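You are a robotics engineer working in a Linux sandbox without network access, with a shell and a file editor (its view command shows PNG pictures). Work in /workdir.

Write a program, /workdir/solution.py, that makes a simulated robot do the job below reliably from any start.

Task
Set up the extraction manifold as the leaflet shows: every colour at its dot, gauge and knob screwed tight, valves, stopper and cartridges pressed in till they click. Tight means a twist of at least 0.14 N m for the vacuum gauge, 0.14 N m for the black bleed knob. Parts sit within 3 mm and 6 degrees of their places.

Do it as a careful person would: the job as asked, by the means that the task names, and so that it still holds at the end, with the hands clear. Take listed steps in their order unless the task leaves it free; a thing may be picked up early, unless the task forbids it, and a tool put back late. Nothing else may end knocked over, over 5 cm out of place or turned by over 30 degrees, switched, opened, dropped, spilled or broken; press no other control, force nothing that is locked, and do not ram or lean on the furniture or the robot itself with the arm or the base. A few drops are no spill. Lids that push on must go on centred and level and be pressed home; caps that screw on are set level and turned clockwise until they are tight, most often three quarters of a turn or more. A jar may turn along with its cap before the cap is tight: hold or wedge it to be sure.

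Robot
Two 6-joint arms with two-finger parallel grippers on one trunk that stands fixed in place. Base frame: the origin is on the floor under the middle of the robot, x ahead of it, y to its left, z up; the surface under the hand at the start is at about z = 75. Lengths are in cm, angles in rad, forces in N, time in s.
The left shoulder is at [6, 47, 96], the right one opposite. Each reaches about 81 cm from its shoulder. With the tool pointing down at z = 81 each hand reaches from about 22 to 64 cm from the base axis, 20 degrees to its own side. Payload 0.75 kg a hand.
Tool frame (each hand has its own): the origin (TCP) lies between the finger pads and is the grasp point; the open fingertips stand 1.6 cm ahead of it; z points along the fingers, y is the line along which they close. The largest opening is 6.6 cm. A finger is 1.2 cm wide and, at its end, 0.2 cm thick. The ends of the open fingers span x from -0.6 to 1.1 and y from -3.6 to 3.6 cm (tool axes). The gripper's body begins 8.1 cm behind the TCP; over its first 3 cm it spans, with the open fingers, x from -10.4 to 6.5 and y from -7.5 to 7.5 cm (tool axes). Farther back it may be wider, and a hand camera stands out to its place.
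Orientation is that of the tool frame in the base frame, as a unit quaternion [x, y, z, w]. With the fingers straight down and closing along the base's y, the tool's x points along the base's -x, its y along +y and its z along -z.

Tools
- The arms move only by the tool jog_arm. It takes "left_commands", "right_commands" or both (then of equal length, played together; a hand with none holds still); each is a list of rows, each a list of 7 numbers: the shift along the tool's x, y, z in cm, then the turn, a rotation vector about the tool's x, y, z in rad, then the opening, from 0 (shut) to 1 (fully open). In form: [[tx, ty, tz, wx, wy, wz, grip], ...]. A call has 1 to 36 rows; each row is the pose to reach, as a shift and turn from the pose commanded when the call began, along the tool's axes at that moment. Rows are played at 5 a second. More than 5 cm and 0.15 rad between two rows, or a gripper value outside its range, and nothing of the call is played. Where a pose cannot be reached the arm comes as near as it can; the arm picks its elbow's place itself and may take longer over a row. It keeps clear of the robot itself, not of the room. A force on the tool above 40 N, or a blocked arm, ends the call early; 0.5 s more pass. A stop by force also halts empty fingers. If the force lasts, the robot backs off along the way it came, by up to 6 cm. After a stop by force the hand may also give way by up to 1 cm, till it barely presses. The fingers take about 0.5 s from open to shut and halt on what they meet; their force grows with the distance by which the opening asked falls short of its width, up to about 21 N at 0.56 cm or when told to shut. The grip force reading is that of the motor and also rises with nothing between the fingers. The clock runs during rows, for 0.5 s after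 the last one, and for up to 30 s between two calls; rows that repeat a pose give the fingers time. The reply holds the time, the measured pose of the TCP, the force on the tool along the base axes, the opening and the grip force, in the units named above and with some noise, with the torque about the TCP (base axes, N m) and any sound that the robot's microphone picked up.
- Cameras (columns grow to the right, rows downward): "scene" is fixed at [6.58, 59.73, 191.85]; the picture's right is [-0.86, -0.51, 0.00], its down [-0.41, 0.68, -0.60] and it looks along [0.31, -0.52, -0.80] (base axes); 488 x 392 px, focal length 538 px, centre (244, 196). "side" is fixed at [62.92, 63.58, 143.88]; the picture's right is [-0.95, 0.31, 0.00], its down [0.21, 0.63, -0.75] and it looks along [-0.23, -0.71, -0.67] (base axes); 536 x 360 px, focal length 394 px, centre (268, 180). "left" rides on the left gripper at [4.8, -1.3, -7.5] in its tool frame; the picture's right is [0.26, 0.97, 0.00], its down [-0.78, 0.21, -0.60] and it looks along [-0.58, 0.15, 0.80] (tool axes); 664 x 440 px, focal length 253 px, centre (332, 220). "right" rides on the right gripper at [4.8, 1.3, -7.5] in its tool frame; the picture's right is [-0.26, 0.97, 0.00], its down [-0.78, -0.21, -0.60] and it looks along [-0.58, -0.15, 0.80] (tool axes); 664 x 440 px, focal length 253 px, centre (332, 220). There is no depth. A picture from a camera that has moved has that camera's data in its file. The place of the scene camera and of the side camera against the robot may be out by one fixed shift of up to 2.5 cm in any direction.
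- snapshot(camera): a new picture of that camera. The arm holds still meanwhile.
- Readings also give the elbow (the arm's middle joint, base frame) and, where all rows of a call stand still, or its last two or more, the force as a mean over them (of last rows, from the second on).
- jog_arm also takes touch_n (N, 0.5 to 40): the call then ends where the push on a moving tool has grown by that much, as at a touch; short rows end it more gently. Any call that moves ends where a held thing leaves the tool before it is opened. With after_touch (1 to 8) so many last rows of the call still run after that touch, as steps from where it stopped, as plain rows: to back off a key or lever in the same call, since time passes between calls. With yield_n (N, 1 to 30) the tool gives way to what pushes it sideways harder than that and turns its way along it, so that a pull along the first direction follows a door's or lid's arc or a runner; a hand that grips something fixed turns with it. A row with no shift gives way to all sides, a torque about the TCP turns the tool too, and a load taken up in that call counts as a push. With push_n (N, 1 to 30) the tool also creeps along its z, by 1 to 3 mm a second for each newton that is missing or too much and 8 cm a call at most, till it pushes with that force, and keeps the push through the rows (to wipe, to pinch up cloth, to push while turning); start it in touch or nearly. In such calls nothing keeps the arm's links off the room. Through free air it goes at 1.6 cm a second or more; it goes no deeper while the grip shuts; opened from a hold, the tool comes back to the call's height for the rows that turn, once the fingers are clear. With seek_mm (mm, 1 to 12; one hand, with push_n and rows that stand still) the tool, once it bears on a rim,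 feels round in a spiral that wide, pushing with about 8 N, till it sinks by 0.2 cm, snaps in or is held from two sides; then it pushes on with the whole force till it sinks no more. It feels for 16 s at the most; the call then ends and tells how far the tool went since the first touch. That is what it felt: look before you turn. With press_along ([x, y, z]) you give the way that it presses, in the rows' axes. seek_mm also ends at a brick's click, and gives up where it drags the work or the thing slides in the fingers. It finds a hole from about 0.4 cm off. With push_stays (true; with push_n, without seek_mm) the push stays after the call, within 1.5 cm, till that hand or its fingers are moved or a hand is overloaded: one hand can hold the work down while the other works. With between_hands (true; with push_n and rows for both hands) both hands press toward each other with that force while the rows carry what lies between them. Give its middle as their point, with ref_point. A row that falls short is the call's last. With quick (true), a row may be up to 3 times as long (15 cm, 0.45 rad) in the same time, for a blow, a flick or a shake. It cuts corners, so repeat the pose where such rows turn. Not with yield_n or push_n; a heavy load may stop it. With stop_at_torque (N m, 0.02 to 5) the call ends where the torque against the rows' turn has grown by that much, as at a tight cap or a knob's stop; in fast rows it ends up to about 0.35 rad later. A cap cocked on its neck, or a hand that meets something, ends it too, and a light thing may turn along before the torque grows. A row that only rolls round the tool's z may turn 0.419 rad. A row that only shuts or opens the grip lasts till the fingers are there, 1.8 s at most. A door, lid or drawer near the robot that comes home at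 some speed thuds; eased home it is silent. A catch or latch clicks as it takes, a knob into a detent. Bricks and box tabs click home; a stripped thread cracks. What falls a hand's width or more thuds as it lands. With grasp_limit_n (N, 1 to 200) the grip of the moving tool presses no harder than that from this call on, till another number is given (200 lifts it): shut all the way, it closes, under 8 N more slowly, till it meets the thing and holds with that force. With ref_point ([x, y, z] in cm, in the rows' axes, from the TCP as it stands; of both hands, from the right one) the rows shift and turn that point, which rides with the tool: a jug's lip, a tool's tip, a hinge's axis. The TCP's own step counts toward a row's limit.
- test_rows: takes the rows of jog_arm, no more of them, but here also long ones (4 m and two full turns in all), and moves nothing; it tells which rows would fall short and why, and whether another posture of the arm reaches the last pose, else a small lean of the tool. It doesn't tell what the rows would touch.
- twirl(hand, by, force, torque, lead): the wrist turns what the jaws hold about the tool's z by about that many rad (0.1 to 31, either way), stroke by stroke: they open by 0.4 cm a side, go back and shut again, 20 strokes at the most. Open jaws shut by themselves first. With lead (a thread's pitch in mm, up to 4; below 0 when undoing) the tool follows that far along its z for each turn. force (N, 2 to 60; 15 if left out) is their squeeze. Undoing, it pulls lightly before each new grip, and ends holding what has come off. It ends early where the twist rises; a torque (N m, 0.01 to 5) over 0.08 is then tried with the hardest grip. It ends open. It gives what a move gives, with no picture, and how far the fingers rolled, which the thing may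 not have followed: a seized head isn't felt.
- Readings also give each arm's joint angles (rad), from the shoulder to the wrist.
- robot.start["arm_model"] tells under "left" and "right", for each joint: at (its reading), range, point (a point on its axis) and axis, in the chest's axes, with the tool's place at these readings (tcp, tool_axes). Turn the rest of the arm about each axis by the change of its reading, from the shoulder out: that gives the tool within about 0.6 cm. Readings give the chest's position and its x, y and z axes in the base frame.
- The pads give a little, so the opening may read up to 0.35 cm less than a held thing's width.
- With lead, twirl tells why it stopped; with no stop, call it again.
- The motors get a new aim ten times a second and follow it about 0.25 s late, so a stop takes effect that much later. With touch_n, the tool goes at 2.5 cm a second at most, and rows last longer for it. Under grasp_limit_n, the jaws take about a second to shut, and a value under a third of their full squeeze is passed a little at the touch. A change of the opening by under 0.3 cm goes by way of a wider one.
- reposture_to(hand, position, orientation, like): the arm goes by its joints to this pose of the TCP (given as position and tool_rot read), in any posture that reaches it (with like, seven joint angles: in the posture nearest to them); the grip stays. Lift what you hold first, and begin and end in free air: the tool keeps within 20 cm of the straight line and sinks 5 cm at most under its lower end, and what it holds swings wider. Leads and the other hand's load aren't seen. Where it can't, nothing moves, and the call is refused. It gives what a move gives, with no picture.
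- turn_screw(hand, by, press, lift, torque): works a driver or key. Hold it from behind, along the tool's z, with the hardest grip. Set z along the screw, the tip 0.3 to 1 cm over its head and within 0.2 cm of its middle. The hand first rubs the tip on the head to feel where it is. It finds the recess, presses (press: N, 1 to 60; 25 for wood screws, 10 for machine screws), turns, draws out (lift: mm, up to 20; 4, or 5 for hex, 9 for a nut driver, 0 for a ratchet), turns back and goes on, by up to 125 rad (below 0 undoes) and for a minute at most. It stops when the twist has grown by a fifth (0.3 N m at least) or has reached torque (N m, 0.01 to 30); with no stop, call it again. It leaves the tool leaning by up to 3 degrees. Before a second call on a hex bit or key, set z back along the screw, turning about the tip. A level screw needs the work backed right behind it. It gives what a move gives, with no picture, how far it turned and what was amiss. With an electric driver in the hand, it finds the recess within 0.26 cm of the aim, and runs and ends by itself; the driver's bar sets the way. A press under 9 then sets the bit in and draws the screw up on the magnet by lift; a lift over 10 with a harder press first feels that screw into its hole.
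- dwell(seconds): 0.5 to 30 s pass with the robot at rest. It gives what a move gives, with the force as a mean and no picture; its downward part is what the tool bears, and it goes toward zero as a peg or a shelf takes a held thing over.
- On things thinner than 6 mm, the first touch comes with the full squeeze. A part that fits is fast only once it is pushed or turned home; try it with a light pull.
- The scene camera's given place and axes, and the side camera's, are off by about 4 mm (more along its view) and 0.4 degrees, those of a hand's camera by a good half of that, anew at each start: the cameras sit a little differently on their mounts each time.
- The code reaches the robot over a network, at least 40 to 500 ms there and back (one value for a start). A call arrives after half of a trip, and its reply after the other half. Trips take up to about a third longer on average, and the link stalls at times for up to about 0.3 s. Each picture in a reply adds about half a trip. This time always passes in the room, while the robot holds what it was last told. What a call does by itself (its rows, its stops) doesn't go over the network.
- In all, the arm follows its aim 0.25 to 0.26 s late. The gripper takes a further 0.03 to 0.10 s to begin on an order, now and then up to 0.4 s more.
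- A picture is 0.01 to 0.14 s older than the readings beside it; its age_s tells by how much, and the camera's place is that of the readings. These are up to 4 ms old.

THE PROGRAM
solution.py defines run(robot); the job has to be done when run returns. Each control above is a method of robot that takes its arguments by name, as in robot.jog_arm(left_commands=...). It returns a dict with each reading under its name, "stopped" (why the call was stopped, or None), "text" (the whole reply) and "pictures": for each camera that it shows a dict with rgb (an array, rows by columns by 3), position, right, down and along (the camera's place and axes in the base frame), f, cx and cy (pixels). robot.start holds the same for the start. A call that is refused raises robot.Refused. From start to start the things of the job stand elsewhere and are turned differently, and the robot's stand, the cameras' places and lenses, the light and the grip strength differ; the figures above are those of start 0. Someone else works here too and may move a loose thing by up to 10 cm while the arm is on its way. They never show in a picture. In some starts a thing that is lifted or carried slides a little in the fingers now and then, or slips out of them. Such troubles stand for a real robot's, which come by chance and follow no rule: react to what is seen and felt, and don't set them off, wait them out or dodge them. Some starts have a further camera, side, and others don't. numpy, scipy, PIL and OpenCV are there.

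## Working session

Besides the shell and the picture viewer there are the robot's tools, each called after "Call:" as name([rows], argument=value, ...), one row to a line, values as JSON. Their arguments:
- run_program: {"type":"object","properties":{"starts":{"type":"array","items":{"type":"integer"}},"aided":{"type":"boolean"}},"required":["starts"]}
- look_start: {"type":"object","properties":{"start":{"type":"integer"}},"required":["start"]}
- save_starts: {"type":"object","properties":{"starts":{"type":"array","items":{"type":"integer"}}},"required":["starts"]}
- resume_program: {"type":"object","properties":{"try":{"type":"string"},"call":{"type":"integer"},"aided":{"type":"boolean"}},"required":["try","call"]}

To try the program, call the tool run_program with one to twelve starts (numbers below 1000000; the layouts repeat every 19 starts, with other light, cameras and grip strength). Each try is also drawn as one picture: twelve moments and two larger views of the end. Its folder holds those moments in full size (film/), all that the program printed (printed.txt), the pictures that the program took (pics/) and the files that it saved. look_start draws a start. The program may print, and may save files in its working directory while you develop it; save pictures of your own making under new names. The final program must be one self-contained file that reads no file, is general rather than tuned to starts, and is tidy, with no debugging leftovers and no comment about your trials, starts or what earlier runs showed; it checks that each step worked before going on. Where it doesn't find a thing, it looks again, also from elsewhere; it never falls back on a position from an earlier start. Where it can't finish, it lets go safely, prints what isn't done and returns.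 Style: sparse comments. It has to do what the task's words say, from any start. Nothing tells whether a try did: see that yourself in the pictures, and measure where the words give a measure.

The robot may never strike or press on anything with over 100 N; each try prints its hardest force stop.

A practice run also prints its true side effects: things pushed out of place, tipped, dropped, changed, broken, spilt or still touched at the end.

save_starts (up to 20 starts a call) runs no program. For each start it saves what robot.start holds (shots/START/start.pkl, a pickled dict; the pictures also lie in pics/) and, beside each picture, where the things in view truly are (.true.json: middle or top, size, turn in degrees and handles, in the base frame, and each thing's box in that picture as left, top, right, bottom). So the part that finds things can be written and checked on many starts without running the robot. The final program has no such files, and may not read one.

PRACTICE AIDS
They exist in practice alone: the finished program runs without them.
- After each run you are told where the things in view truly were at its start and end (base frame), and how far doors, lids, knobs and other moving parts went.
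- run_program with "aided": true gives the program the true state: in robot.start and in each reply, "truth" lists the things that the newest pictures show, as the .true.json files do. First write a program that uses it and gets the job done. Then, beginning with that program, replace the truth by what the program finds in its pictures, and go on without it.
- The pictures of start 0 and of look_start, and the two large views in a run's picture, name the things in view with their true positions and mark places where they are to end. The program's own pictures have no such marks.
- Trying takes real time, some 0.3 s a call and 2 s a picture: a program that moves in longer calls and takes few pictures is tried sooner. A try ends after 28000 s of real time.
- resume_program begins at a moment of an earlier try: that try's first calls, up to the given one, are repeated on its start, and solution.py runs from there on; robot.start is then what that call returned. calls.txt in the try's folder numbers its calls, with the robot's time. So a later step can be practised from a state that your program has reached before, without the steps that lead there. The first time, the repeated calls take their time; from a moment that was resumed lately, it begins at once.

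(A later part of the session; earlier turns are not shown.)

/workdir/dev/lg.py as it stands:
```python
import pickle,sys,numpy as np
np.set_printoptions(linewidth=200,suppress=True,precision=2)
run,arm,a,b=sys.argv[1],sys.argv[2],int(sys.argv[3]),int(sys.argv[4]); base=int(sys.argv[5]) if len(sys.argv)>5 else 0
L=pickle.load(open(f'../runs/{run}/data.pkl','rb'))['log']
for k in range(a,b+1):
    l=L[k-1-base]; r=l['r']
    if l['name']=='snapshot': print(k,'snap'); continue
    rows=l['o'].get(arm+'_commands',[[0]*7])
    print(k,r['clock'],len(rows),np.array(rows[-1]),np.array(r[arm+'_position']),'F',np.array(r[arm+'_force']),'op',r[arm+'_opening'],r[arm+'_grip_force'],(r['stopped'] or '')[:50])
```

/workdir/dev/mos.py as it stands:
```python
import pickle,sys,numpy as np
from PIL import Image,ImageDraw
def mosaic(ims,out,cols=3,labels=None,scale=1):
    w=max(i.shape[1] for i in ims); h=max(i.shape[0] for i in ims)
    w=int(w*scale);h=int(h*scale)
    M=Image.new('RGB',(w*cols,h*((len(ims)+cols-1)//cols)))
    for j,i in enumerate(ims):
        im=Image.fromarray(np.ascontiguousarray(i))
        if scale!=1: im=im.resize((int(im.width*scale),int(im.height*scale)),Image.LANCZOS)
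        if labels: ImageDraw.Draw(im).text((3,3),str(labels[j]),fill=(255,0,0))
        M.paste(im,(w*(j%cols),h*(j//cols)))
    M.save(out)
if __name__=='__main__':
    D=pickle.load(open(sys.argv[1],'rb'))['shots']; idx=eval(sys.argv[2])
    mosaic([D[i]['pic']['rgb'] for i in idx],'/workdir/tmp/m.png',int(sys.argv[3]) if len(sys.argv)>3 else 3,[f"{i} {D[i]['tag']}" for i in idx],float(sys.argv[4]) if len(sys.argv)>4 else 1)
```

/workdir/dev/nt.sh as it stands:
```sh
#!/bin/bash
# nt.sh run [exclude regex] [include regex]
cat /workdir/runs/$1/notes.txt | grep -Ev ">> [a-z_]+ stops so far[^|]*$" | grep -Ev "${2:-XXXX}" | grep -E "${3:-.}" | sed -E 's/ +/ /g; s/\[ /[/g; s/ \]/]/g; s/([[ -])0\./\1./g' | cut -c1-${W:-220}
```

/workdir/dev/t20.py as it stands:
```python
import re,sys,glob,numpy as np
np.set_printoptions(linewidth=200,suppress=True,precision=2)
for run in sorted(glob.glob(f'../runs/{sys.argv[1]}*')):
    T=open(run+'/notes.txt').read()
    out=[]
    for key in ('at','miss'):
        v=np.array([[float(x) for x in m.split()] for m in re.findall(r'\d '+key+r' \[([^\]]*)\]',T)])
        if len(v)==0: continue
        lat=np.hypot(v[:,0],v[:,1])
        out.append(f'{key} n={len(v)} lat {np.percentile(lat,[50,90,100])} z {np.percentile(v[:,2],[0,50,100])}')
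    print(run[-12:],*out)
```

Call:
run_program(starts=[106,107,109,111,113,115,116,118,119,120,121,123], aided=true)

```text
start 106: the program ran to its end; ended at 1176 s after 649 calls; force stops 0; side effects: none; picture: runs/027_start106/film.png
truly, at the start (base frame, cm): glass vacuum chamber middle [34.2, -9.6, 80.5], turned -82.0 degrees; white tube rack middle [56.0, -14.6, 79.3], turned -71.0 degrees; manifold lid middle [64.8, 12.8, 76.7], turned -89.0 degrees; red banded collection tube middle [60.8, 28.5, 79.8], turned -90.0 degrees; yellow banded collection tube middle [49.4, 28.5, 79.8], turned -90.0 degrees; green banded collection tube middle [64.6, 28.5, 79.8], turned -90.0 degrees; blue banded collection tube middle [53.2, 28.5, 79.8], turned -90.0 degrees; purple banded collection tube middle [57.0, 28.5, 79.8], turned -90.0 degrees; red flow valve middle [51.8, -33.0, 77.4], turned -90.0 degrees; red banded sorbent cartridge middle [65.1, -40.5, 78.8], turned -90.0 degrees; yellow flow valve middle [63.2, -33.0, 77.4], turned -90.0 degrees; yellow banded sorbent cartridge middle [57.5, -40.5, 78.8], turned -90.0 degrees; green flow valve middle [48.0, -33.0, 77.4], turned -90.0 degrees; green banded sorbent cartridge middle [53.7, -40.5, 78.8], turned -90.0 degrees; blue flow valve middle [67.0, -33.0, 77.4], turned -90.0 degrees; blue banded sorbent cartridge middle [61.3, -40.5, 78.8], turned -90.0 degrees
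truly, at the end (base frame, cm): glass vacuum chamber middle [25.7, -2.7, 80.5], turned -86.0 degrees; white tube rack middle [25.7, -2.3, 80.3], turned -86.0 degrees; manifold lid middle [25.6, -2.4, 87.0], turned -86.0 degrees; red banded collection tube middle [25.0, 5.8, 80.8], turned -153.0 degrees; yellow banded collection tube middle [25.4, 2.5, 80.8], turned -134.0 degrees; green banded collection tube middle [25.6, -0.8, 80.8], turned -140.0 degrees; blue banded collection tube middle [25.8, -3.9, 80.8], turned -138.0 degrees; purple banded collection tube middle [26.0, -7.0, 80.8], turned -139.0 degrees; red flow valve middle [25.0, 5.6, 89.6], turned -37.0 degrees; red banded sorbent cartridge middle [25.0, 5.6, 93.8], turned -27.0 degrees; yellow flow valve middle [25.2, 2.4, 89.6], turned -36.0 degrees; yellow banded sorbent cartridge middle [25.2, 2.4, 93.8], turned -29.0 degrees; green flow valve middle [25.5, -0.7, 89.6], turned -40.0 degrees; green banded sorbent cartridge middle [25.5, -0.7, 93.9], turned -32.0 degrees; blue banded sorbent cartridge middle [25.7, -4.0, 93.8], turned -34.0 degrees; purple flow valve middle [26.0, -7.2, 89.6], turned -42.0 degrees

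start 107: the program ran to its end; ended at 1189 s after 693 calls; force stops 0; side effects: none; picture: runs/027_start107/film.png
truly, at the start (base frame, cm): glass vacuum chamber middle [43.1, -8.8, 80.5], turned -130.0 degrees; white tube rack middle [65.6, -14.9, 79.3], turned -86.0 degrees; manifold lid middle [65.0, 11.0, 76.7], turned -90.0 degrees; red banded collection tube middle [60.8, 28.5, 79.8], turned -90.0 degrees; yellow banded collection tube middle [49.4, 28.5, 79.8], turned -90.0 degrees; green banded collection tube middle [64.6, 28.5, 79.8], turned -90.0 degrees; blue banded collection tube middle [53.2, 28.5, 79.8], turned -90.0 degrees; purple banded collection tube middle [57.0, 28.5, 79.8], turned -90.0 degrees; red flow valve middle [51.8, -33.0, 77.4], turned -90.0 degrees; red banded sorbent cartridge middle [65.1, -40.5, 78.8], turned -90.0 degrees; yellow flow valve middle [63.2, -33.0, 77.4], turned -90.0 degrees; yellow banded sorbent cartridge middle [57.5, -40.5, 78.8], turned -90.0 degrees; green flow valve middle [48.0, -33.0, 77.4], turned -90.0 degrees; green banded sorbent cartridge middle [53.7, -40.5, 78.8], turned -90.0 degrees; blue flow valve middle [67.0, -33.0, 77.4], turned -90.0 degrees; blue banded sorbent cartridge middle [61.3, -40.5, 78.8], turned -90.0 degrees
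truly, at the end (base frame, cm): glass vacuum chamber middle [25.9, -2.2, 80.5], turned -89.0 degrees; white tube rack middle [26.0, -1.8, 80.3], turned -89.0 degrees; manifold lid middle [25.9, -1.9, 87.0], turned -89.0 degrees; red banded collection tube middle [25.7, 6.0, 80.8], turned -152.0 degrees; yellow banded collection tube middle [26.0, 3.0, 80.8], turned -138.0 degrees; green banded collection tube middle [25.9, -0.2, 80.8], turned -139.0 degrees; blue banded collection tube middle [26.1, -3.3, 80.8], turned -143.0 degrees; purple banded collection tube middle [26.0, -6.7, 80.8], turned -139.0 degrees; red flow valve middle [25.7, 6.1, 89.6], turned -37.0 degrees; red banded sorbent cartridge middle [25.7, 6.1, 93.8], turned -27.0 degrees; yellow flow valve middle [25.8, 2.9, 89.6], turned -35.0 degrees; yellow banded sorbent cartridge middle [25.8, 2.9, 93.8], turned -30.0 degrees; green flow valve middle [25.8, -0.3, 89.6], turned -41.0 degrees; green banded sorbent cartridge middle [25.8, -0.3, 93.8], turned -33.0 degrees; blue flow valve middle [25.9, -3.5, 89.6], turned -38.0 degrees; blue banded sorbent cartridge middle [25.9, -3.5, 93.8], turned -32.0 degrees

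start 109: the program ran to its end; ended at 1033 s after 673 calls; force stops 0; side effects: none; picture: runs/027_start109/film.png
truly, at the start (base frame, cm): glass vacuum chamber middle [44.2, -5.1, 80.5], turned 97.0 degrees; white tube rack middle [61.8, -16.8, 79.3], turned 104.0 degrees; manifold lid middle [63.3, 9.7, 76.7], turned -89.0 degrees; red banded collection tube middle [60.8, 28.5, 79.8], turned -90.0 degrees; yellow banded collection tube middle [49.4, 28.5, 79.8], turned -90.0 degrees; green banded collection tube middle [64.6, 28.5, 79.8], turned -90.0 degrees; blue banded collection tube middle [53.2, 28.5, 79.8], turned -90.0 degrees; purple banded collection tube middle [57.0, 28.5, 79.8], turned -90.0 degrees; red flow valve middle [51.8, -33.0, 77.4], turned -90.0 degrees; red banded sorbent cartridge middle [65.1, -40.5, 78.8], turned -90.0 degrees; yellow flow valve middle [63.2, -33.0, 77.4], turned -90.0 degrees; yellow banded sorbent cartridge middle [57.5, -40.5, 78.8], turned -90.0 degrees; green flow valve middle [48.0, -33.0, 77.4], turned -90.0 degrees; green banded sorbent cartridge middle [53.7, -40.5, 78.8], turned -90.0 degrees; blue flow valve middle [67.0, -33.0, 77.4], turned -90.0 degrees; blue banded sorbent cartridge middle [61.3, -40.5, 78.8], turned -90.0 degrees
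truly, at the end (base frame, cm): glass vacuum chamber middle [25.6, -2.0, 80.5], turned 95.0 degrees; white tube rack middle [25.7, -2.5, 80.3], turned 95.0 degrees; manifold lid middle [25.6, -2.4, 87.0], turned 95.0 degrees; red banded collection tube middle [26.4, -10.5, 80.8], turned -147.0 degrees; yellow banded collection tube middle [26.0, -7.2, 80.8], turned -137.0 degrees; green banded collection tube middle [25.8, -4.1, 80.8], turned -141.0 degrees; blue banded collection tube middle [25.5, -0.8, 80.8], turned -137.0 degrees; purple banded collection tube middle [25.2, 2.2, 80.8], turned -137.0 degrees; red flow valve middle [26.3, -10.4, 89.6], turned -46.0 degrees; red banded sorbent cartridge middle [26.3, -10.4, 93.8], turned -42.0 degrees; yellow flow valve middle [26.0, -7.2, 89.6], turned -39.0 degrees; yellow banded sorbent cartridge middle [26.0, -7.2, 93.8], turned -41.0 degrees; green flow valve middle [25.7, -4.0, 89.6], turned -39.0 degrees; green banded sorbent cartridge middle [25.7, -4.0, 93.8], turned -33.0 degrees; blue flow valve middle [25.4, -0.8, 89.6], turned -34.0 degrees; blue banded sorbent cartridge middle [25.4, -0.8, 93.8], turned -30.0 degrees

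start 111: the program ran to its end; ended at 1336 s after 709 calls; force stops 0; side effects: none; picture: runs/027_start111/film.png
truly, at the start (base frame, cm): glass vacuum chamber middle [47.0, -6.7, 80.5], turned -92.0 degrees; white tube rack middle [65.8, -18.1, 79.3], turned -76.0 degrees; manifold lid middle [64.0, 8.0, 76.7], turned -96.0 degrees; red banded collection tube middle [60.8, 28.5, 79.8], turned -90.0 degrees; yellow banded collection tube middle [49.4, 28.5, 79.8], turned -90.0 degrees; green banded collection tube middle [64.6, 28.5, 79.8], turned -90.0 degrees; blue banded collection tube middle [53.2, 28.5, 79.8], turned -90.0 degrees; purple banded collection tube middle [57.0, 28.5, 79.8], turned -90.0 degrees; red flow valve middle [51.8, -33.0, 77.4], turned -90.0 degrees; red banded sorbent cartridge middle [65.1, -40.5, 78.8], turned -90.0 degrees; yellow flow valve middle [63.2, -33.0, 77.4], turned -90.0 degrees; yellow banded sorbent cartridge middle [57.5, -40.5, 78.8], turned -90.0 degrees; green flow valve middle [48.0, -33.0, 77.4], turned -90.0 degrees; green banded sorbent cartridge middle [53.7, -40.5, 78.8], turned -90.0 degrees; blue flow valve middle [67.0, -33.0, 77.4], turned -90.0 degrees; blue banded sorbent cartridge middle [61.3, -40.5, 78.8], turned -90.0 degrees
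truly, at the end (base frame, cm): glass vacuum chamber middle [26.5, -2.0, 80.5], turned -95.0 degrees; white tube rack middle [26.5, -1.7, 80.3], turned -95.0 degrees; manifold lid middle [26.5, -1.6, 87.0], turned -95.0 degrees; red banded collection tube middle [27.3, 6.2, 80.8], turned -156.0 degrees; yellow banded collection tube middle [26.9, 3.0, 80.8], turned -144.0 degrees; green banded collection tube middle [26.6, -0.2, 80.8], turned -138.0 degrees; blue banded collection tube middle [26.3, -3.3, 80.8], turned -148.0 degrees; purple banded collection tube middle [26.1, -6.5, 80.8], turned -139.0 degrees; red flow valve middle [27.2, 6.3, 89.6], turned -38.0 degrees; red banded sorbent cartridge middle [27.1, 6.3, 93.8], turned -28.0 degrees; yellow flow valve middle [26.9, 3.1, 89.6], turned -36.0 degrees; yellow banded sorbent cartridge middle [26.9, 3.2, 93.8], turned -30.0 degrees; green flow valve middle [26.6, -0.1, 89.6], turned -34.0 degrees; green banded sorbent cartridge middle [26.6, -0.1, 93.8], turned -34.0 degrees; blue flow valve middle [26.3, -3.2, 89.6], turned -37.0 degrees; blue banded sorbent cartridge middle [26.3, -3.3, 93.8], turned -32.0 degrees

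start 113: the program ran to its end; ended at 1077 s after 680 calls; force stops 0; side effects: none; picture: runs/027_start113/film.png
truly, at the start (base frame, cm): glass vacuum chamber middle [41.0, -8.3, 80.5], turned 83.0 degrees; white tube rack middle [61.4, -14.0, 79.3], turned 89.0 degrees; manifold lid middle [64.0, 13.5, 76.7], turned -89.0 degrees; red banded collection tube middle [60.8, 28.5, 79.8], turned -90.0 degrees; yellow banded collection tube middle [49.4, 28.5, 79.8], turned -90.0 degrees; green banded collection tube middle [64.6, 28.5, 79.8], turned -90.0 degrees; blue banded collection tube middle [53.2, 28.5, 79.8], turned -90.0 degrees; purple banded collection tube middle [57.0, 28.5, 79.8], turned -90.0 degrees; red flow valve middle [51.8, -33.0, 77.4], turned -90.0 degrees; red banded sorbent cartridge middle [65.1, -40.5, 78.8], turned -90.0 degrees; yellow flow valve middle [63.2, -33.0, 77.4], turned -90.0 degrees; yellow banded sorbent cartridge middle [57.5, -40.5, 78.8], turned -90.0 degrees; green flow valve middle [48.0, -33.0, 77.4], turned -90.0 degrees; green banded sorbent cartridge middle [53.7, -40.5, 78.8], turned -90.0 degrees; blue flow valve middle [67.0, -33.0, 77.4], turned -90.0 degrees; blue banded sorbent cartridge middle [61.3, -40.5, 78.8], turned -90.0 degrees
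truly, at the end (base frame, cm): glass vacuum chamber middle [26.0, -2.2, 80.5], turned 83.0 degrees; white tube rack middle [26.0, -2.8, 80.3], turned 82.0 degrees; manifold lid middle [25.9, -2.7, 87.0], turned 83.0 degrees; red banded collection tube middle [24.9, -10.8, 80.8], turned -155.0 degrees; yellow banded collection tube middle [25.3, -7.4, 80.8], turned -139.0 degrees; green banded collection tube middle [25.8, -4.3, 80.8], turned -143.0 degrees; blue banded collection tube middle [26.2, -1.1, 80.8], turned -149.0 degrees; purple banded collection tube middle [26.8, 2.1, 80.8], turned -148.0 degrees; red flow valve middle [24.9, -10.6, 89.6], turned -44.0 degrees; red banded sorbent cartridge middle [24.9, -10.6, 93.8], turned -34.0 degrees; yellow flow valve middle [25.3, -7.4, 89.6], turned -39.0 degrees; yellow banded sorbent cartridge middle [25.3, -7.4, 93.8], turned -33.0 degrees; green flow valve middle [25.7, -4.3, 89.6], turned -42.0 degrees; green banded sorbent cartridge middle [25.7, -4.2, 93.9], turned -34.0 degrees; blue flow valve middle [26.2, -1.1, 89.7], turned -37.0 degrees; blue banded sorbent cartridge middle [26.2, -1.2, 93.9], turned -31.0 degrees

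start 115: the program ran to its end; ended at 1038 s after 682 calls; force stops 0; side effects: none; picture: runs/027_start115/film.png
truly, at the start (base frame, cm): glass vacuum chamber middle [40.4, -10.5, 80.5], turned 118.0 degrees; white tube rack middle [63.6, -17.8, 79.3], turned -75.0 degrees; manifold lid middle [64.2, 8.9, 76.7], turned -92.0 degrees; red banded collection tube middle [60.8, 28.5, 79.8], turned -90.0 degrees; yellow banded collection tube middle [49.4, 28.5, 79.8], turned -90.0 degrees; green banded collection tube middle [64.6, 28.5, 79.8], turned -90.0 degrees; blue banded collection tube middle [53.2, 28.5, 79.8], turned -90.0 degrees; purple banded collection tube middle [57.0, 28.5, 79.8], turned -90.0 degrees; red flow valve middle [51.8, -33.0, 77.4], turned -90.0 degrees; red banded sorbent cartridge middle [65.1, -40.5, 78.8], turned -90.0 degrees; yellow flow valve middle [63.2, -33.0, 77.4], turned -90.0 degrees; yellow banded sorbent cartridge middle [57.5, -40.5, 78.8], turned -90.0 degrees; green flow valve middle [48.0, -33.0, 77.4], turned -90.0 degrees; green banded sorbent cartridge middle [53.7, -40.5, 78.8], turned -90.0 degrees; blue flow valve middle [67.0, -33.0, 77.4], turned -90.0 degrees; blue banded sorbent cartridge middle [61.3, -40.5, 78.8], turned -90.0 degrees
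truly, at the end (base frame, cm): glass vacuum chamber middle [27.2, -1.5, 80.5], turned 84.0 degrees; white tube rack middle [27.2, -1.9, 80.3], turned 84.0 degrees; manifold lid middle [27.2, -1.9, 87.0], turned 84.0 degrees; red banded collection tube middle [26.4, -9.8, 80.8], turned -159.0 degrees; yellow banded collection tube middle [26.8, -6.7, 80.8], turned -138.0 degrees; green banded collection tube middle [27.1, -3.6, 80.8], turned -141.0 degrees; blue banded collection tube middle [27.5, -0.3, 80.8], turned -148.0 degrees; purple banded collection tube middle [27.7, 2.9, 80.8], turned -146.0 degrees; red flow valve middle [26.4, -9.9, 89.6], turned -45.0 degrees; red banded sorbent cartridge middle [26.4, -9.9, 93.9], turned -35.0 degrees; yellow flow valve middle [26.7, -6.7, 89.6], turned -40.0 degrees; yellow banded sorbent cartridge middle [26.7, -6.7, 93.8], turned -38.0 degrees; green flow valve middle [27.1, -3.5, 89.6], turned -43.0 degrees; green banded sorbent cartridge middle [27.1, -3.5, 93.8], turned -33.0 degrees; blue flow valve middle [27.4, -0.3, 89.6], turned -36.0 degrees; blue banded sorbent cartridge middle [27.4, -0.3, 93.8], turned -32.0 degrees

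start 116: the program ran to its end; ended at 952 s after 648 calls; force stops 0; side effects: none; picture: runs/027_start116/film.png
truly, at the start (base frame, cm): glass vacuum chamber middle [41.7, -18.2, 80.5], turned -111.0 degrees; white tube rack middle [66.6, -23.7, 79.3], turned -91.0 degrees; manifold lid middle [63.0, 1.2, 76.7], turned -95.0 degrees; red banded collection tube middle [60.8, 18.5, 79.8], turned -90.0 degrees; yellow banded collection tube middle [49.4, 18.5, 79.8], turned -90.0 degrees; green banded collection tube middle [64.6, 18.5, 79.8], turned -90.0 degrees; blue banded collection tube middle [53.2, 18.5, 79.8], turned -90.0 degrees; purple banded collection tube middle [57.0, 18.5, 79.8], turned -90.0 degrees; red flow valve middle [51.8, -43.0, 77.4], turned -90.0 degrees; red banded sorbent cartridge middle [65.1, -50.5, 78.8], turned -90.0 degrees; yellow flow valve middle [63.2, -43.0, 77.4], turned -90.0 degrees; yellow banded sorbent cartridge middle [57.5, -50.5, 78.8], turned -90.0 degrees; green flow valve middle [48.0, -43.0, 77.4], turned -90.0 degrees; green banded sorbent cartridge middle [53.7, -50.5, 78.8], turned -90.0 degrees; blue flow valve middle [67.0, -43.0, 77.4], turned -90.0 degrees; blue banded sorbent cartridge middle [61.3, -50.5, 78.8], turned -90.0 degrees
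truly, at the end (base frame, cm): glass vacuum chamber middle [26.8, -2.4, 80.5], turned -95.0 degrees; white tube rack middle [26.9, -2.1, 80.3], turned -95.0 degrees; manifold lid middle [26.8, -2.1, 87.0], turned -95.0 degrees; red banded collection tube middle [27.6, 5.7, 80.8], turned -150.0 degrees; yellow banded collection tube middle [27.3, 2.8, 80.8], turned -133.0 degrees; green banded collection tube middle [27.1, -0.6, 80.8], turned -142.0 degrees; blue banded collection tube middle [26.8, -3.6, 80.8], turned -132.0 degrees; purple banded collection tube middle [26.5, -6.9, 80.8], turned -133.0 degrees; red flow valve middle [27.5, 5.9, 89.6], turned -28.0 degrees; red banded sorbent cartridge middle [27.5, 5.9, 93.8], turned -20.0 degrees; yellow flow valve middle [27.2, 2.7, 89.6], turned -28.0 degrees; yellow banded sorbent cartridge middle [27.2, 2.7, 93.8], turned -19.0 degrees; green flow valve middle [27.0, -0.5, 89.6], turned -30.0 degrees; green banded sorbent cartridge middle [27.0, -0.5, 93.8], turned -20.0 degrees; blue flow valve middle [26.7, -3.7, 89.6], turned -30.0 degrees; blue banded sorbent cartridge middle [26.7, -3.7, 93.8], turned -21.0 degrees
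screwing on the knob: the knob is not in its place
screwing on the knob: the knob is lost
screwing on the knob: the knob is lost
screwing on the knob: the knob is lost
NOT DONE screwing on the knob
screwing on the gauge: the gauge is not in its place
screwing on the gauge: the gauge is lost
screwing on the gauge: the gauge is lost
screwing on the gauge: the gauge is lost
NOT DONE screwing on the gauge

start 118: the program ran to its end; ended at 1246 s after 686 calls; force stops 0; side effects: none; picture: runs/027_start118/film.png
truly, at the start (base frame, cm): glass vacuum chamber middle [45.9, -11.0, 80.5], turned 107.0 degrees; white tube rack middle [66.4, -15.2, 79.3], turned -89.0 degrees; manifold lid middle [64.4, 9.1, 76.7], turned -94.0 degrees; red banded collection tube middle [60.8, 28.5, 79.8], turned -90.0 degrees; yellow banded collection tube middle [49.4, 28.5, 79.8], turned -90.0 degrees; green banded collection tube middle [64.6, 28.5, 79.8], turned -90.0 degrees; blue banded collection tube middle [53.2, 28.5, 79.8], turned -90.0 degrees; purple banded collection tube middle [57.0, 28.5, 79.8], turned -90.0 degrees; red flow valve middle [51.8, -33.0, 77.4], turned -90.0 degrees; red banded sorbent cartridge middle [65.1, -40.5, 78.8], turned -90.0 degrees; yellow flow valve middle [63.2, -33.0, 77.4], turned -90.0 degrees; yellow banded sorbent cartridge middle [57.5, -40.5, 78.8], turned -90.0 degrees; green flow valve middle [48.0, -33.0, 77.4], turned -90.0 degrees; green banded sorbent cartridge middle [53.7, -40.5, 78.8], turned -90.0 degrees; blue flow valve middle [67.0, -33.0, 77.4], turned -90.0 degrees; blue banded sorbent cartridge middle [61.3, -40.5, 78.8], turned -90.0 degrees
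truly, at the end (base frame, cm): glass vacuum chamber middle [26.4, -1.7, 80.5], turned 83.0 degrees; white tube rack middle [26.4, -2.2, 80.3], turned 82.0 degrees; manifold lid middle [26.3, -2.1, 87.0], turned 83.0 degrees; red banded collection tube middle [25.2, -10.3, 80.8], turned -166.0 degrees; yellow banded collection tube middle [25.8, -7.0, 80.8], turned -138.0 degrees; green banded collection tube middle [26.2, -4.0, 80.8], turned -140.0 degrees; blue banded collection tube middle [26.7, -0.6, 80.8], turned -147.0 degrees; purple banded collection tube middle [27.1, 2.6, 80.8], turned -147.0 degrees; red flow valve middle [25.3, -10.0, 89.6], turned -42.0 degrees; red banded sorbent cartridge middle [25.3, -10.0, 93.8], turned -35.0 degrees; yellow banded sorbent cartridge middle [25.7, -6.8, 93.8], turned -33.0 degrees; green flow valve middle [26.1, -3.6, 89.6], turned -43.0 degrees; green banded sorbent cartridge middle [26.1, -3.6, 93.8], turned -38.0 degrees; blue banded sorbent cartridge middle [26.5, -0.5, 93.9], turned -32.0 degrees; purple banded sorbent cartridge middle [26.9, 2.7, 93.8], turned -32.0 degrees; black port stopper middle [27.3, 5.9, 89.3], turned -34.0 degrees

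start 119: the program ran to its end; ended at 1160 s after 683 calls; force stops 1, the hardest at 40 N; side effects: none; picture: runs/027_start119/film.png
truly, at the start (base frame, cm): glass vacuum chamber middle [42.0, -15.3, 80.5], turned 62.0 degrees; white tube rack middle [63.4, -28.7, 79.3], turned -83.0 degrees; manifold lid middle [63.5, -0.7, 76.7], turned -90.0 degrees; red banded collection tube middle [60.8, 18.5, 79.8], turned -90.0 degrees; yellow banded collection tube middle [49.4, 18.5, 79.8], turned -90.0 degrees; green banded collection tube middle [64.6, 18.5, 79.8], turned -90.0 degrees; blue banded collection tube middle [53.2, 18.5, 79.8], turned -90.0 degrees; purple banded collection tube middle [57.0, 18.5, 79.8], turned -90.0 degrees; red flow valve middle [51.8, -43.0, 77.4], turned -90.0 degrees; red banded sorbent cartridge middle [65.1, -50.5, 78.8], turned -90.0 degrees; yellow flow valve middle [63.2, -43.0, 77.4], turned -90.0 degrees; yellow banded sorbent cartridge middle [57.5, -50.5, 78.8], turned -90.0 degrees; green flow valve middle [48.0, -43.0, 77.4], turned -90.0 degrees; green banded sorbent cartridge middle [53.7, -50.5, 78.8], turned -90.0 degrees; blue flow valve middle [67.0, -43.0, 77.4], turned -90.0 degrees; blue banded sorbent cartridge middle [61.3, -50.5, 78.8], turned -90.0 degrees
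truly, at the end (base frame, cm): glass vacuum chamber middle [27.0, -1.2, 80.5], turned 91.0 degrees; white tube rack middle [26.8, -1.6, 80.3], turned 91.0 degrees; manifold lid middle [27.1, -1.7, 87.0], turned 91.0 degrees; red banded collection tube middle [26.9, -9.5, 80.8], turned -143.0 degrees; yellow banded collection tube middle [26.9, -6.3, 80.8], turned -125.0 degrees; green banded collection tube middle [26.8, -3.3, 80.8], turned -147.0 degrees; blue banded collection tube middle [26.9, 0.2, 80.8], turned -131.0 degrees; purple banded collection tube middle [26.6, 3.3, 80.8], turned -129.0 degrees; red flow valve middle [27.3, -9.7, 89.6], turned -35.0 degrees; red banded sorbent cartridge middle [27.2, -9.9, 93.8], turned -24.0 degrees; yellow flow valve middle [27.2, -6.5, 89.6], turned -31.0 degrees; yellow banded sorbent cartridge middle [27.2, -6.6, 93.8], turned -15.0 degrees; green flow valve middle [27.1, -3.3, 89.7], turned -32.0 degrees; green banded sorbent cartridge middle [27.1, -3.4, 93.9], turned -21.0 degrees; blue flow valve middle [27.1, -0.1, 89.6], turned -28.0 degrees; blue banded sorbent cartridge middle [27.1, -0.1, 93.8], turned -21.0 degrees

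start 120: the program ran to its end; ended at 974 s after 688 calls; force stops 0; side effects: none; picture: runs/027_start120/film.png
truly, at the start (base frame, cm): glass vacuum chamber middle [35.1, -14.7, 80.5], turned 8.0 degrees; white tube rack middle [60.6, -15.5, 79.3], turned -103.0 degrees; manifold lid middle [47.3, 4.6, 76.7], turned 176.0 degrees; red banded collection tube middle [60.8, 28.5, 79.8], turned -90.0 degrees; yellow banded collection tube middle [49.4, 28.5, 79.8], turned -90.0 degrees; green banded collection tube middle [64.6, 28.5, 79.8], turned -90.0 degrees; blue banded collection tube middle [53.2, 28.5, 79.8], turned -90.0 degrees; purple banded collection tube middle [57.0, 28.5, 79.8], turned -90.0 degrees; red flow valve middle [51.8, -33.0, 77.4], turned -90.0 degrees; red banded sorbent cartridge middle [65.1, -40.5, 78.8], turned -90.0 degrees; yellow flow valve middle [63.2, -33.0, 77.4], turned -90.0 degrees; yellow banded sorbent cartridge middle [57.5, -40.5, 78.8], turned -90.0 degrees; green flow valve middle [48.0, -33.0, 77.4], turned -90.0 degrees; green banded sorbent cartridge middle [53.7, -40.5, 78.8], turned -90.0 degrees; blue flow valve middle [67.0, -33.0, 77.4], turned -90.0 degrees; blue banded sorbent cartridge middle [61.3, -40.5, 78.8], turned -90.0 degrees
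truly, at the end (base frame, cm): glass vacuum chamber middle [26.2, -2.4, 80.5], turned -90.0 degrees; white tube rack middle [26.3, -2.1, 80.3], turned -89.0 degrees; manifold lid middle [26.2, -2.0, 87.0], turned -90.0 degrees; red banded collection tube middle [26.4, 6.0, 80.8], turned -158.0 degrees; yellow banded collection tube middle [26.4, 2.7, 80.8], turned -139.0 degrees; green banded collection tube middle [26.2, -0.5, 80.8], turned -139.0 degrees; blue banded collection tube middle [26.3, -3.5, 80.8], turned -137.0 degrees; purple banded collection tube middle [26.5, -6.8, 80.8], turned -139.0 degrees; red flow valve middle [26.2, 6.0, 89.6], turned -36.0 degrees; red banded sorbent cartridge middle [26.2, 6.0, 93.8], turned -28.0 degrees; yellow flow valve middle [26.2, 2.8, 89.7], turned -35.0 degrees; yellow banded sorbent cartridge middle [26.1, 2.8, 93.9], turned -30.0 degrees; green flow valve middle [26.2, -0.4, 89.6], turned -37.0 degrees; green banded sorbent cartridge middle [26.2, -0.4, 93.8], turned -30.0 degrees; blue flow valve middle [26.2, -3.6, 89.6], turned -38.0 degrees; blue banded sorbent cartridge middle [26.3, -3.6, 93.8], turned -33.0 degrees

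start 121: the program ran to its end; ended at 1129 s after 664 calls; force stops 0; side effects: none; picture: runs/027_start121/film.png
truly, at the start (base frame, cm): glass vacuum chamber middle [42.3, -11.9, 80.5], turned -97.0 degrees; white tube rack middle [60.3, -27.7, 79.3], turned 54.0 degrees; manifold lid middle [64.2, 2.0, 76.7], turned -91.0 degrees; red banded collection tube middle [60.8, 18.5, 79.8], turned -90.0 degrees; yellow banded collection tube middle [49.4, 18.5, 79.8], turned -90.0 degrees; green banded collection tube middle [64.6, 18.5, 79.8], turned -90.0 degrees; blue banded collection tube middle [53.2, 18.5, 79.8], turned -90.0 degrees; purple banded collection tube middle [57.0, 18.5, 79.8], turned -90.0 degrees; red flow valve middle [51.8, -43.0, 77.4], turned -90.0 degrees; red banded sorbent cartridge middle [65.1, -50.5, 78.8], turned -90.0 degrees; yellow flow valve middle [63.2, -43.0, 77.4], turned -90.0 degrees; yellow banded sorbent cartridge middle [57.5, -50.5, 78.8], turned -90.0 degrees; green flow valve middle [48.0, -43.0, 77.4], turned -90.0 degrees; green banded sorbent cartridge middle [53.7, -50.5, 78.8], turned -90.0 degrees; blue flow valve middle [67.0, -43.0, 77.4], turned -90.0 degrees; blue banded sorbent cartridge middle [61.3, -50.5, 78.8], turned -90.0 degrees
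truly, at the end (base frame, cm): glass vacuum chamber middle [26.5, -1.8, 80.5], turned -98.0 degrees; white tube rack middle [26.5, -1.4, 80.3], turned -98.0 degrees; manifold lid middle [26.5, -1.5, 87.0], turned -98.0 degrees; red banded collection tube middle [27.6, 6.5, 80.8], turned -153.0 degrees; yellow banded collection tube middle [27.2, 3.4, 80.8], turned -132.0 degrees; green banded collection tube middle [26.8, 0.2, 80.8], turned -147.0 degrees; blue banded collection tube middle [26.3, -2.8, 80.8], turned -138.0 degrees; purple banded collection tube middle [25.8, -6.0, 80.8], turned -130.0 degrees; red flow valve middle [27.6, 6.5, 89.6], turned -31.0 degrees; red banded sorbent cartridge middle [27.6, 6.4, 93.9], turned -18.0 degrees; yellow flow valve middle [27.1, 3.3, 89.6], turned -27.0 degrees; yellow banded sorbent cartridge middle [27.1, 3.3, 93.8], turned -18.0 degrees; green flow valve middle [26.7, 0.1, 89.7], turned -31.0 degrees; green banded sorbent cartridge middle [26.6, 0.1, 93.9], turned -19.0 degrees; blue flow valve middle [26.3, -3.0, 89.6], turned -28.0 degrees; blue banded sorbent cartridge middle [26.3, -3.0, 93.8], turned -20.0 degrees
setting the rack in: the rack has moved

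start 123: the program ran to its end; ended at 963 s after 677 calls; force stops 0; side effects: none; picture: runs/027_start123/film.png
truly, at the start (base frame, cm): glass vacuum chamber middle [44.5, -9.2, 80.5], turned -94.0 degrees; white tube rack middle [58.5, -14.9, 79.3], turned -94.0 degrees; manifold lid middle [63.7, 13.7, 76.7], turned -87.0 degrees; red banded collection tube middle [60.8, 28.5, 79.8], turned -90.0 degrees; yellow banded collection tube middle [49.4, 28.5, 79.8], turned -90.0 degrees; green banded collection tube middle [64.6, 28.5, 79.8], turned -90.0 degrees; blue banded collection tube middle [53.2, 28.5, 79.8], turned -90.0 degrees; purple banded collection tube middle [57.0, 28.5, 79.8], turned -90.0 degrees; red flow valve middle [51.8, -33.0, 77.4], turned -90.0 degrees; red banded sorbent cartridge middle [65.1, -40.5, 78.8], turned -90.0 degrees; yellow flow valve middle [63.2, -33.0, 77.4], turned -90.0 degrees; yellow banded sorbent cartridge middle [57.5, -40.5, 78.8], turned -90.0 degrees; green flow valve middle [48.0, -33.0, 77.4], turned -90.0 degrees; green banded sorbent cartridge middle [53.7, -40.5, 78.8], turned -90.0 degrees; blue flow valve middle [67.0, -33.0, 77.4], turned -90.0 degrees; blue banded sorbent cartridge middle [61.3, -40.5, 78.8], turned -90.0 degrees
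truly, at the end (base frame, cm): glass vacuum chamber middle [27.0, -2.2, 80.5], turned -95.0 degrees; white tube rack middle [27.1, -1.8, 80.3], turned -94.0 degrees; manifold lid middle [27.0, -1.8, 87.0], turned -95.0 degrees; red banded collection tube middle [27.7, 6.1, 80.8], turned -157.0 degrees; yellow banded collection tube middle [27.5, 2.9, 80.8], turned -148.0 degrees; green banded collection tube middle [27.2, -0.2, 80.8], turned -138.0 degrees; blue banded collection tube middle [27.0, -3.4, 80.8], turned -150.0 degrees; purple banded collection tube middle [26.6, -6.5, 80.8], turned -139.0 degrees; red flow valve middle [27.6, 6.2, 89.6], turned -37.0 degrees; red banded sorbent cartridge middle [27.6, 6.1, 93.8], turned -28.0 degrees; yellow flow valve middle [27.4, 3.0, 89.6], turned -36.0 degrees; yellow banded sorbent cartridge middle [27.4, 3.0, 93.8], turned -30.0 degrees; green banded sorbent cartridge middle [27.1, -0.2, 93.8], turned -31.0 degrees; blue flow valve middle [26.8, -3.4, 89.6], turned -37.0 degrees; blue banded sorbent cartridge middle [26.8, -3.4, 93.9], turned -31.0 degrees; purple flow valve middle [26.5, -6.6, 89.7], turned -38.0 degrees
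```

```bash
cd /workdir/dev; python score.py 027; python t20.py 027 | cut -c1-130; ./nt.sh 027_start116 "tighten" . | sed -n '/## 1 /,/## 4 /p' | cut -c1-150
```

```text
art106 lid z87.0 t0 rack z80.3 | tube5 off0.22 z80.8-80.8 t0 | valv5 off42.26 z77.4-89.6 t2 | cart4 off0.10 z93.8-93.9 t1
art107 lid z87.0 t0 rack z80.3 | tube5 off0.26 z80.8-80.8 t0 | valv4 off0.07 z89.6-89.6 t1 | cart4 off0.07 z93.8-93.8 t0
art109 lid z87.0 t0 rack z80.3 | tube5 off0.18 z80.8-80.8 t0 | valv4 off0.06 z89.6-89.6 t1 | cart4 off0.06 z93.8-93.8 t1
art111 lid z87.0 t0 rack z80.3 | tube5 off0.20 z80.8-80.8 t0 | valv4 off0.10 z89.6-89.6 t0 | cart4 off0.12 z93.8-93.8 t0
art113 lid z87.0 t0 rack z80.3 | tube5 off0.32 z80.8-80.8 t0 | valv4 off0.11 z89.6-89.7 t2 | cart4 off0.14 z93.8-93.9 t0
art115 lid z87.0 t0 rack z80.3 | tube5 off0.13 z80.8-80.8 t6 | valv4 off0.07 z89.6-89.6 t1 | cart4 off0.07 z93.8-93.9 t0
art116 lid z87.0 t0 rack z80.3 | tube5 off0.20 z80.8-80.8 t0 | valv4 off0.06 z89.6-89.6 t0 | cart4 off0.06 z93.8-93.8 t0
art118 lid z87.0 t0 rack z80.3 | tube5 off0.33 z80.8-80.8 t0 | valv5 off48.26 z77.4-89.7 t1 | cart4 off0.09 z93.8-93.9 t1
art119 lid z87.0 t0 rack z80.3 | tube5 off0.46 z80.8-80.8 t0 | valv4 off0.06 z89.6-89.7 t2 | cart4 off0.21 z93.8-93.9 t3
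art120 lid z87.0 t0 rack z80.3 | tube5 off0.30 z80.8-80.8 t0 | valv4 off0.00 z89.6-89.7 t1 | cart4 off0.10 z93.8-93.9 t1
art121 lid z87.0 t0 rack z80.3 | tube5 off0.29 z80.8-80.8 t0 | valv4 off0.09 z89.6-89.7 t1 | cart4 off0.12 z93.8-93.9 t1
art123 lid z87.0 t0 rack z80.3 | tube5 off0.14 z80.8-80.8 t0 | valv4 off0.10 z89.6-89.6 t0 | cart4 off0.12 z93.8-93.9 t0
027_start106 at n=24 lat [0.08 0.15 0.3 ] z [-0.31 -0.02  0.15] miss n=19 lat [0.09 0.14 0.26] z [-0.12  0.24  0.42]
027_start107 at n=28 lat [0.16 0.27 0.45] z [-0.49  0.02  0.52] miss n=21 lat [0.12 0.26 0.33] z [-0.02  0.31  0.51]
027_start109 at n=28 lat [0.1  0.28 0.3 ] z [-0.45 -0.02  0.5 ] miss n=19 lat [0.07 0.11 0.12] z [0.05 0.17 0.55]
027_start111 at n=25 lat [0.16 0.27 0.32] z [-0.19 -0.06  0.24] miss n=27 lat [0.14 0.31 0.43] z [-0.12  0.29  0.71]
027_start113 at n=27 lat [0.09 0.23 0.33] z [-0.59  0.02  0.23] miss n=19 lat [0.08 0.17 0.19] z [-0.19  0.23  0.45]
027_start115 at n=28 lat [0.12 0.29 0.42] z [-0.45 -0.05  0.49] miss n=20 lat [0.09 0.15 0.21] z [-0.1   0.39  0.66]
027_start116 at n=32 lat [0.16 0.34 0.47] z [-0.7  -0.06  0.41] miss n=23 lat [0.17 0.24 0.26] z [-0.25  0.22  0.48]
027_start118 at n=26 lat [0.13 0.19 0.26] z [-0.37  0.01  0.35] miss n=20 lat [0.09 0.17 0.2 ] z [-0.01  0.28  0.58]
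027_start119 at n=27 lat [0.1  0.21 0.31] z [-0.27  0.    0.32] miss n=19 lat [0.1  0.14 0.15] z [0.08 0.3  0.64]
027_start120 at n=28 lat [0.13 0.38 0.6 ] z [-0.42 -0.04  0.52] miss n=23 lat [0.1  0.25 0.28] z [-0.1   0.28  0.62]
027_start121 at n=26 lat [0.08 0.15 0.48] z [-0.5  -0.01  0.33] miss n=19 lat [0.08 0.16 0.24] z [-0.15  0.31  0.46]
027_start123 at n=25 lat [0.12 0.21 0.31] z [-0.39 -0.04  0.28] miss n=21 lat [0.09 0.14 0.2 ] z [0.13 0.32 0.51]
37/16 ## 1 finding the knob
39/17 look left ['sta+'] [49.38 10.48 .]
39/17 locate knob .69 10 [-1.62 .65 .5] [-. .01]
41/18 look left ['sta+'] [49.38 10.48 .]
41/18 locate knob .66 9 [-1.67 .72 .5] [-. .01]
41/18 == checkpoint 41 finding the knob t=95.2
41/18 ## 2 screwing on the knob
41/18 drag chamber right [-10.97 -.27 10.55] 4.71 0 (9.8, 0, 0) [41.44 -17.84 -1.91] [37.89 -17.29 -1.54] 41.38 2
45/19 look right ['cha+'] [41.78 -17.92 -1.94]
47/20 look right ['cha+'] [41.78 -17.93 -1.94]
48/20 at [.25 .01 -.18]
49/20 close .6 .58 33.0
51/20 dragged [-.17 .03 -.31] .58
54/21 look right ['cha+'] [37.62 -17.3 -1.53]
54/21 drag chamber right [10.97 .27 10.55] 1.57 0 slide [36.69 -14.86 -1.53] [26.5 12. -1.53] 24.95 1
58/22 look right ['cha+'] [37.55 -17.36 -1.53]
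60/23 look right ['cha+'] [37.53 -17.34 -1.53]
61/23 at [-.13 -.1 .1]
62/23 close .6 .58 32.9
65/23 dragged [.9 -.6 -.06] .58
68/24 look right ['cha+'] [27.99 11.33 -1.57]
69/24 pick knob .0 .0 -.71 -.74
72/25 look left ['sta+'] [49.39 10.52 .]
72/25 locate knob .47 5 [-1.67 .72 .5] [-. .01]
74/26 look left ['sta+'] [49.4 10.51 .]
74/26 locate knob .18 3 [-1.67 .72 .5] [-. .01]
75/26 at [-.07 -.13 -.03]
76/26 close 2.8 2.63 32.7
78/27 look left []
78/27 in hand 1 .17 3 [-.5 .07 -.28 . .02 .]
80/28 look left ['cha+'] [28.01 11.46 -1.58]
80/28 in hand 0 .08 2 [-.12 -. -.03 -. . .]
82/29 look left ['cha+'] [28. 11.46 -1.58]
82/29 in hand 0 .07 2 [-.02 .03 . . . .]
83/29 miss [-.03 -.22 .48] [-. -. -.]
85/29 set on [-.13 -.07 .02]
88/30 look left ['cha+'] [28.02 11.44 -1.58]
88/30 in hand 1 .08 2 [.09 .01 .05 . . -.]
88/30 started [.15 -.09 .05]
92/30 >> jog_arm stopped in row 5 (left hand): the torque grew by the amount asked; the commanded pose is now the measured one
95/31 look left ['cha-']
95/31 locate knob .01 0 [-15.7 . 7.84] [. .]
97/32 look left ['cha-']
97/32 locate knob .0 0 [-15.7 . 7.84] [. .]
99/32 resync [-.08 -.21 .03 -. -. -.]
101/33 look left ['cha-']
101/33 locate knob .11 4 [-15.7 . 7.84] [. .]
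103/34 look left ['cha-']
103/34 locate knob .1 3 [-15.7 . 7.84] [. .]
103/34 TROUBLE screwing on the knob the knob is not in its place
105/35 look left []
107/36 look left []
110/37 look left []
110/37 lost knob [28.1 27.14 82.85] None
110/37 TROUBLE screwing on the knob the knob is lost
110/37 TROUBLE screwing on the knob the knob is lost
110/37 TROUBLE screwing on the knob the knob is lost
110/37 == checkpoint 110 screwing on the knob t=214.9
110/37 ## 3 screwing on the gauge
110/37 pick gauge .6 .07 -.66 -1.17
113/38 look left ['sta+'] [49.4 10.49 .]
113/38 locate gauge .72 28 [3.5 -.02 .5] [-. -.]
115/39 look left ['sta+'] [49.39 10.49 .]
115/39 locate gauge .73 31 [3.49 -.01 .5] [.01 -.]
116/39 at [-.1 .14 -.7]
118/40 look left ['sta+'] [49.39 10.49 .]
118/40 locate gauge .74 32 [3.48 -.02 .49] [.01 -.]
119/40 at [-.18 .03 .11]
120/40 close 4.2 4.05 32.9
122/41 look left []
122/41 in hand 0 .9 29 [.02 -.08 .02 -. .01 .]
124/42 look left ['cha-']
124/42 in hand 0 .92 33 [-.04 .03 .01 -. -. -.]
126/43 look left ['cha-']
126/43 in hand 0 .86 30 [.04 -.04 .06 -. -. .]
127/43 miss [-.04 -.04 .19] [-. -. .01]
129/43 set on [-.29 .2 -1.39]
132/44 look left ['cha-']
132/44 in hand 0 .9 33 [-.07 .1 -.03 . . -.]
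132/44 started [-.14 .17 -1.14]
137/45 look left ['cha-']
137/45 locate gauge .16 7 [16.5 . 7.54] [. .]
139/46 look left ['cha+'] [26.53 13.29 -1.81]
139/46 locate gauge .02 0 [16.5 . 7.54] [. .]
141/47 look left ['cha-']
141/47 locate gauge .23 11 [16.5 . 7.54] [. .]
143/48 look left ['cha-']
143/48 locate gauge .02 1 [16.5 . 7.54] [. .]
143/48 TROUBLE screwing on the gauge the gauge is not in its place
143/48 drag chamber left [-10.97 .27 10.55] 1.57 0 (9.8, 0, 0) [26.4 13.32 -1.79] [24.99 13.54 -1.65] 26.15 2
146/49 look left ['cha+'] [26.59 13.37 -1.81]
148/50 look left ['cha+'] [26.58 13.35 -1.81]
149/50 at [-.11 .09 .09]
150/50 close .6 .58 33.1
152/50 dragged [.23 .29 -.11] .58
155/51 look left ['cha+'] [25.23 13.78 -1.66]
155/51 drag chamber left [-5.73 -4.59 10.55] 0 0 slide [25.33 13.63 -1.66] [26.5 12. -1.66] 12.94 1
158/52 look left ['cha+'] [25.21 13.76 -1.66]
160/53 look left ['cha+'] [25.2 13.77 -1.66]
161/53 at [.02 .08 .28]
162/53 close .6 .58 33.0
164/53 dragged [-.56 .77 .02] .58
167/54 look left ['cha+'] [25.91 12.77 -1.66]
170/55 look right []
172/56 look right []
174/57 look right []
174/57 lost gauge [22.67 -2.75 82.56] None
174/57 TROUBLE screwing on the gauge the gauge is lost
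174/57 TROUBLE screwing on the gauge the gauge is lost
174/57 TROUBLE screwing on the gauge the gauge is lost
174/57 == checkpoint 174 screwing on the gauge t=316.9
174/57 ## 4 setting the rack in
```

```bash
cd /workdir/dev; ./nt.sh 027_start119 XXX . | grep -B14 -A10 "force" | cut -c1-220 | head -50; grep -c "no click" ../runs/027*/notes.txt | tr '\n' ' '
```

```text
542/146 entered [.01 -.06 -.21]
544/146 >> jog_arm heard: snap
544/146 clicked [.02 -.07 -.77]
549/147 look right ['lid+'] [26.57 -1.96 1.6]
549/147 locate yellow valve .73 31 [-4.8 .02 2.67] [. -.]
549/147 inspect [.01 .01 -.08]
549/147 == checkpoint 549 pressing the yellow valve in t=958.3
549/147 ## 16 pressing the red valve in
549/147 pick red valve .0 .0 .08 1.06
552/148 look right ['val+'] [57.27 -43.18 3.14]
552/148 locate red valve .93 24 [5.7 -.01 .8] [-. .]
554/149 look right ['val+'] [57.27 -43.18 3.14]
554/149 locate red valve .96 47 [5.7 .01 .81] [-. -.]
555/149 at [-.08 .01 -.02]
556/149 >> jog_arm stopped in row 1 (right hand): the force on the tool passed its limit at 40 N (the readings are from after the stop); the commanded pose is now the measured one
556/149 close 1.62 1.46 28.7
558/150 look right []
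558/150 in hand 0 .75 32 [-.04 -.11 -. -. -.01 .]
560/151 look right ['lid+'] [26.59 -1.93 1.6]
560/151 in hand 0 .75 28 [.05 .09 .02 -. -. -.]
562/152 look right ['lid+'] [26.58 -1.94 1.6]
562/152 in hand 0 .76 29 [.03 .01 .02 -. -. -.]
563/152 miss [.01 -.14 .3] [. . -.]
564/152 entered [-.01 -.08 -.19]
567/152 >> jog_arm heard: snap
../runs/027_start106/notes.txt:0 ../runs/027_start107/notes.txt:0 ../runs/027_start109/notes.txt:0 ../runs/027_start111/notes.txt:0 ../runs/027_start113/notes.txt:0 ../runs/027_start115/notes.txt:0 ../runs/027_start116/notes.txt:0 ../runs/027_start118/notes.txt:0 ../runs/027_start119/notes.txt:0 ../runs/027_start120/notes.txt:0 ../runs/027_start121/notes.txt:0 ../runs/027_start123/notes.txt:0 
```

```bash
cd /workdir/dev; python mos.py ../runs/027_start116/data.pkl "[16,17,24,25,26,28,29,30,32]" 3 0.75; python lg.py 027_start119 right 551 558
```

```text
551 964.5 16 [ 21.18 -39.9    6.99   0.03   0.02   1.02   0.44] [ 51.91 -43.08  88.58] F [3.7 1.1 4. ] op 2.95 0.1 
552 snap
553 966.4 3 [ 0.09 -0.06  6.74 -0.   -0.    0.    0.44] [ 51.98 -43.1   82.11] F [2.4 0.5 3.8] op 2.95 0.0 
554 snap
555 968.4 3 [ 0.05 -0.04  3.22 -0.    0.    0.    0.44] [ 51.97 -43.06  78.77] F [2.1 0.4 3.3] op 2.95 0.0 
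556 969.8 1 [0. 0. 0. 0. 0. 0. 0.] [ 51.94 -43.09  78.72] F [-5.7  1.  -0.8] op 1.46 28.7 stopped in row 1 (right hand): the force on the to
557 971.0 2 [-0.82  0.09 -3.77 -0.   -0.04 -0.    0.  ] [ 52.23 -43.11  81.2 ] F [-0.9 -0.1 -7.5] op 1.46 29.4 
558 snap
```

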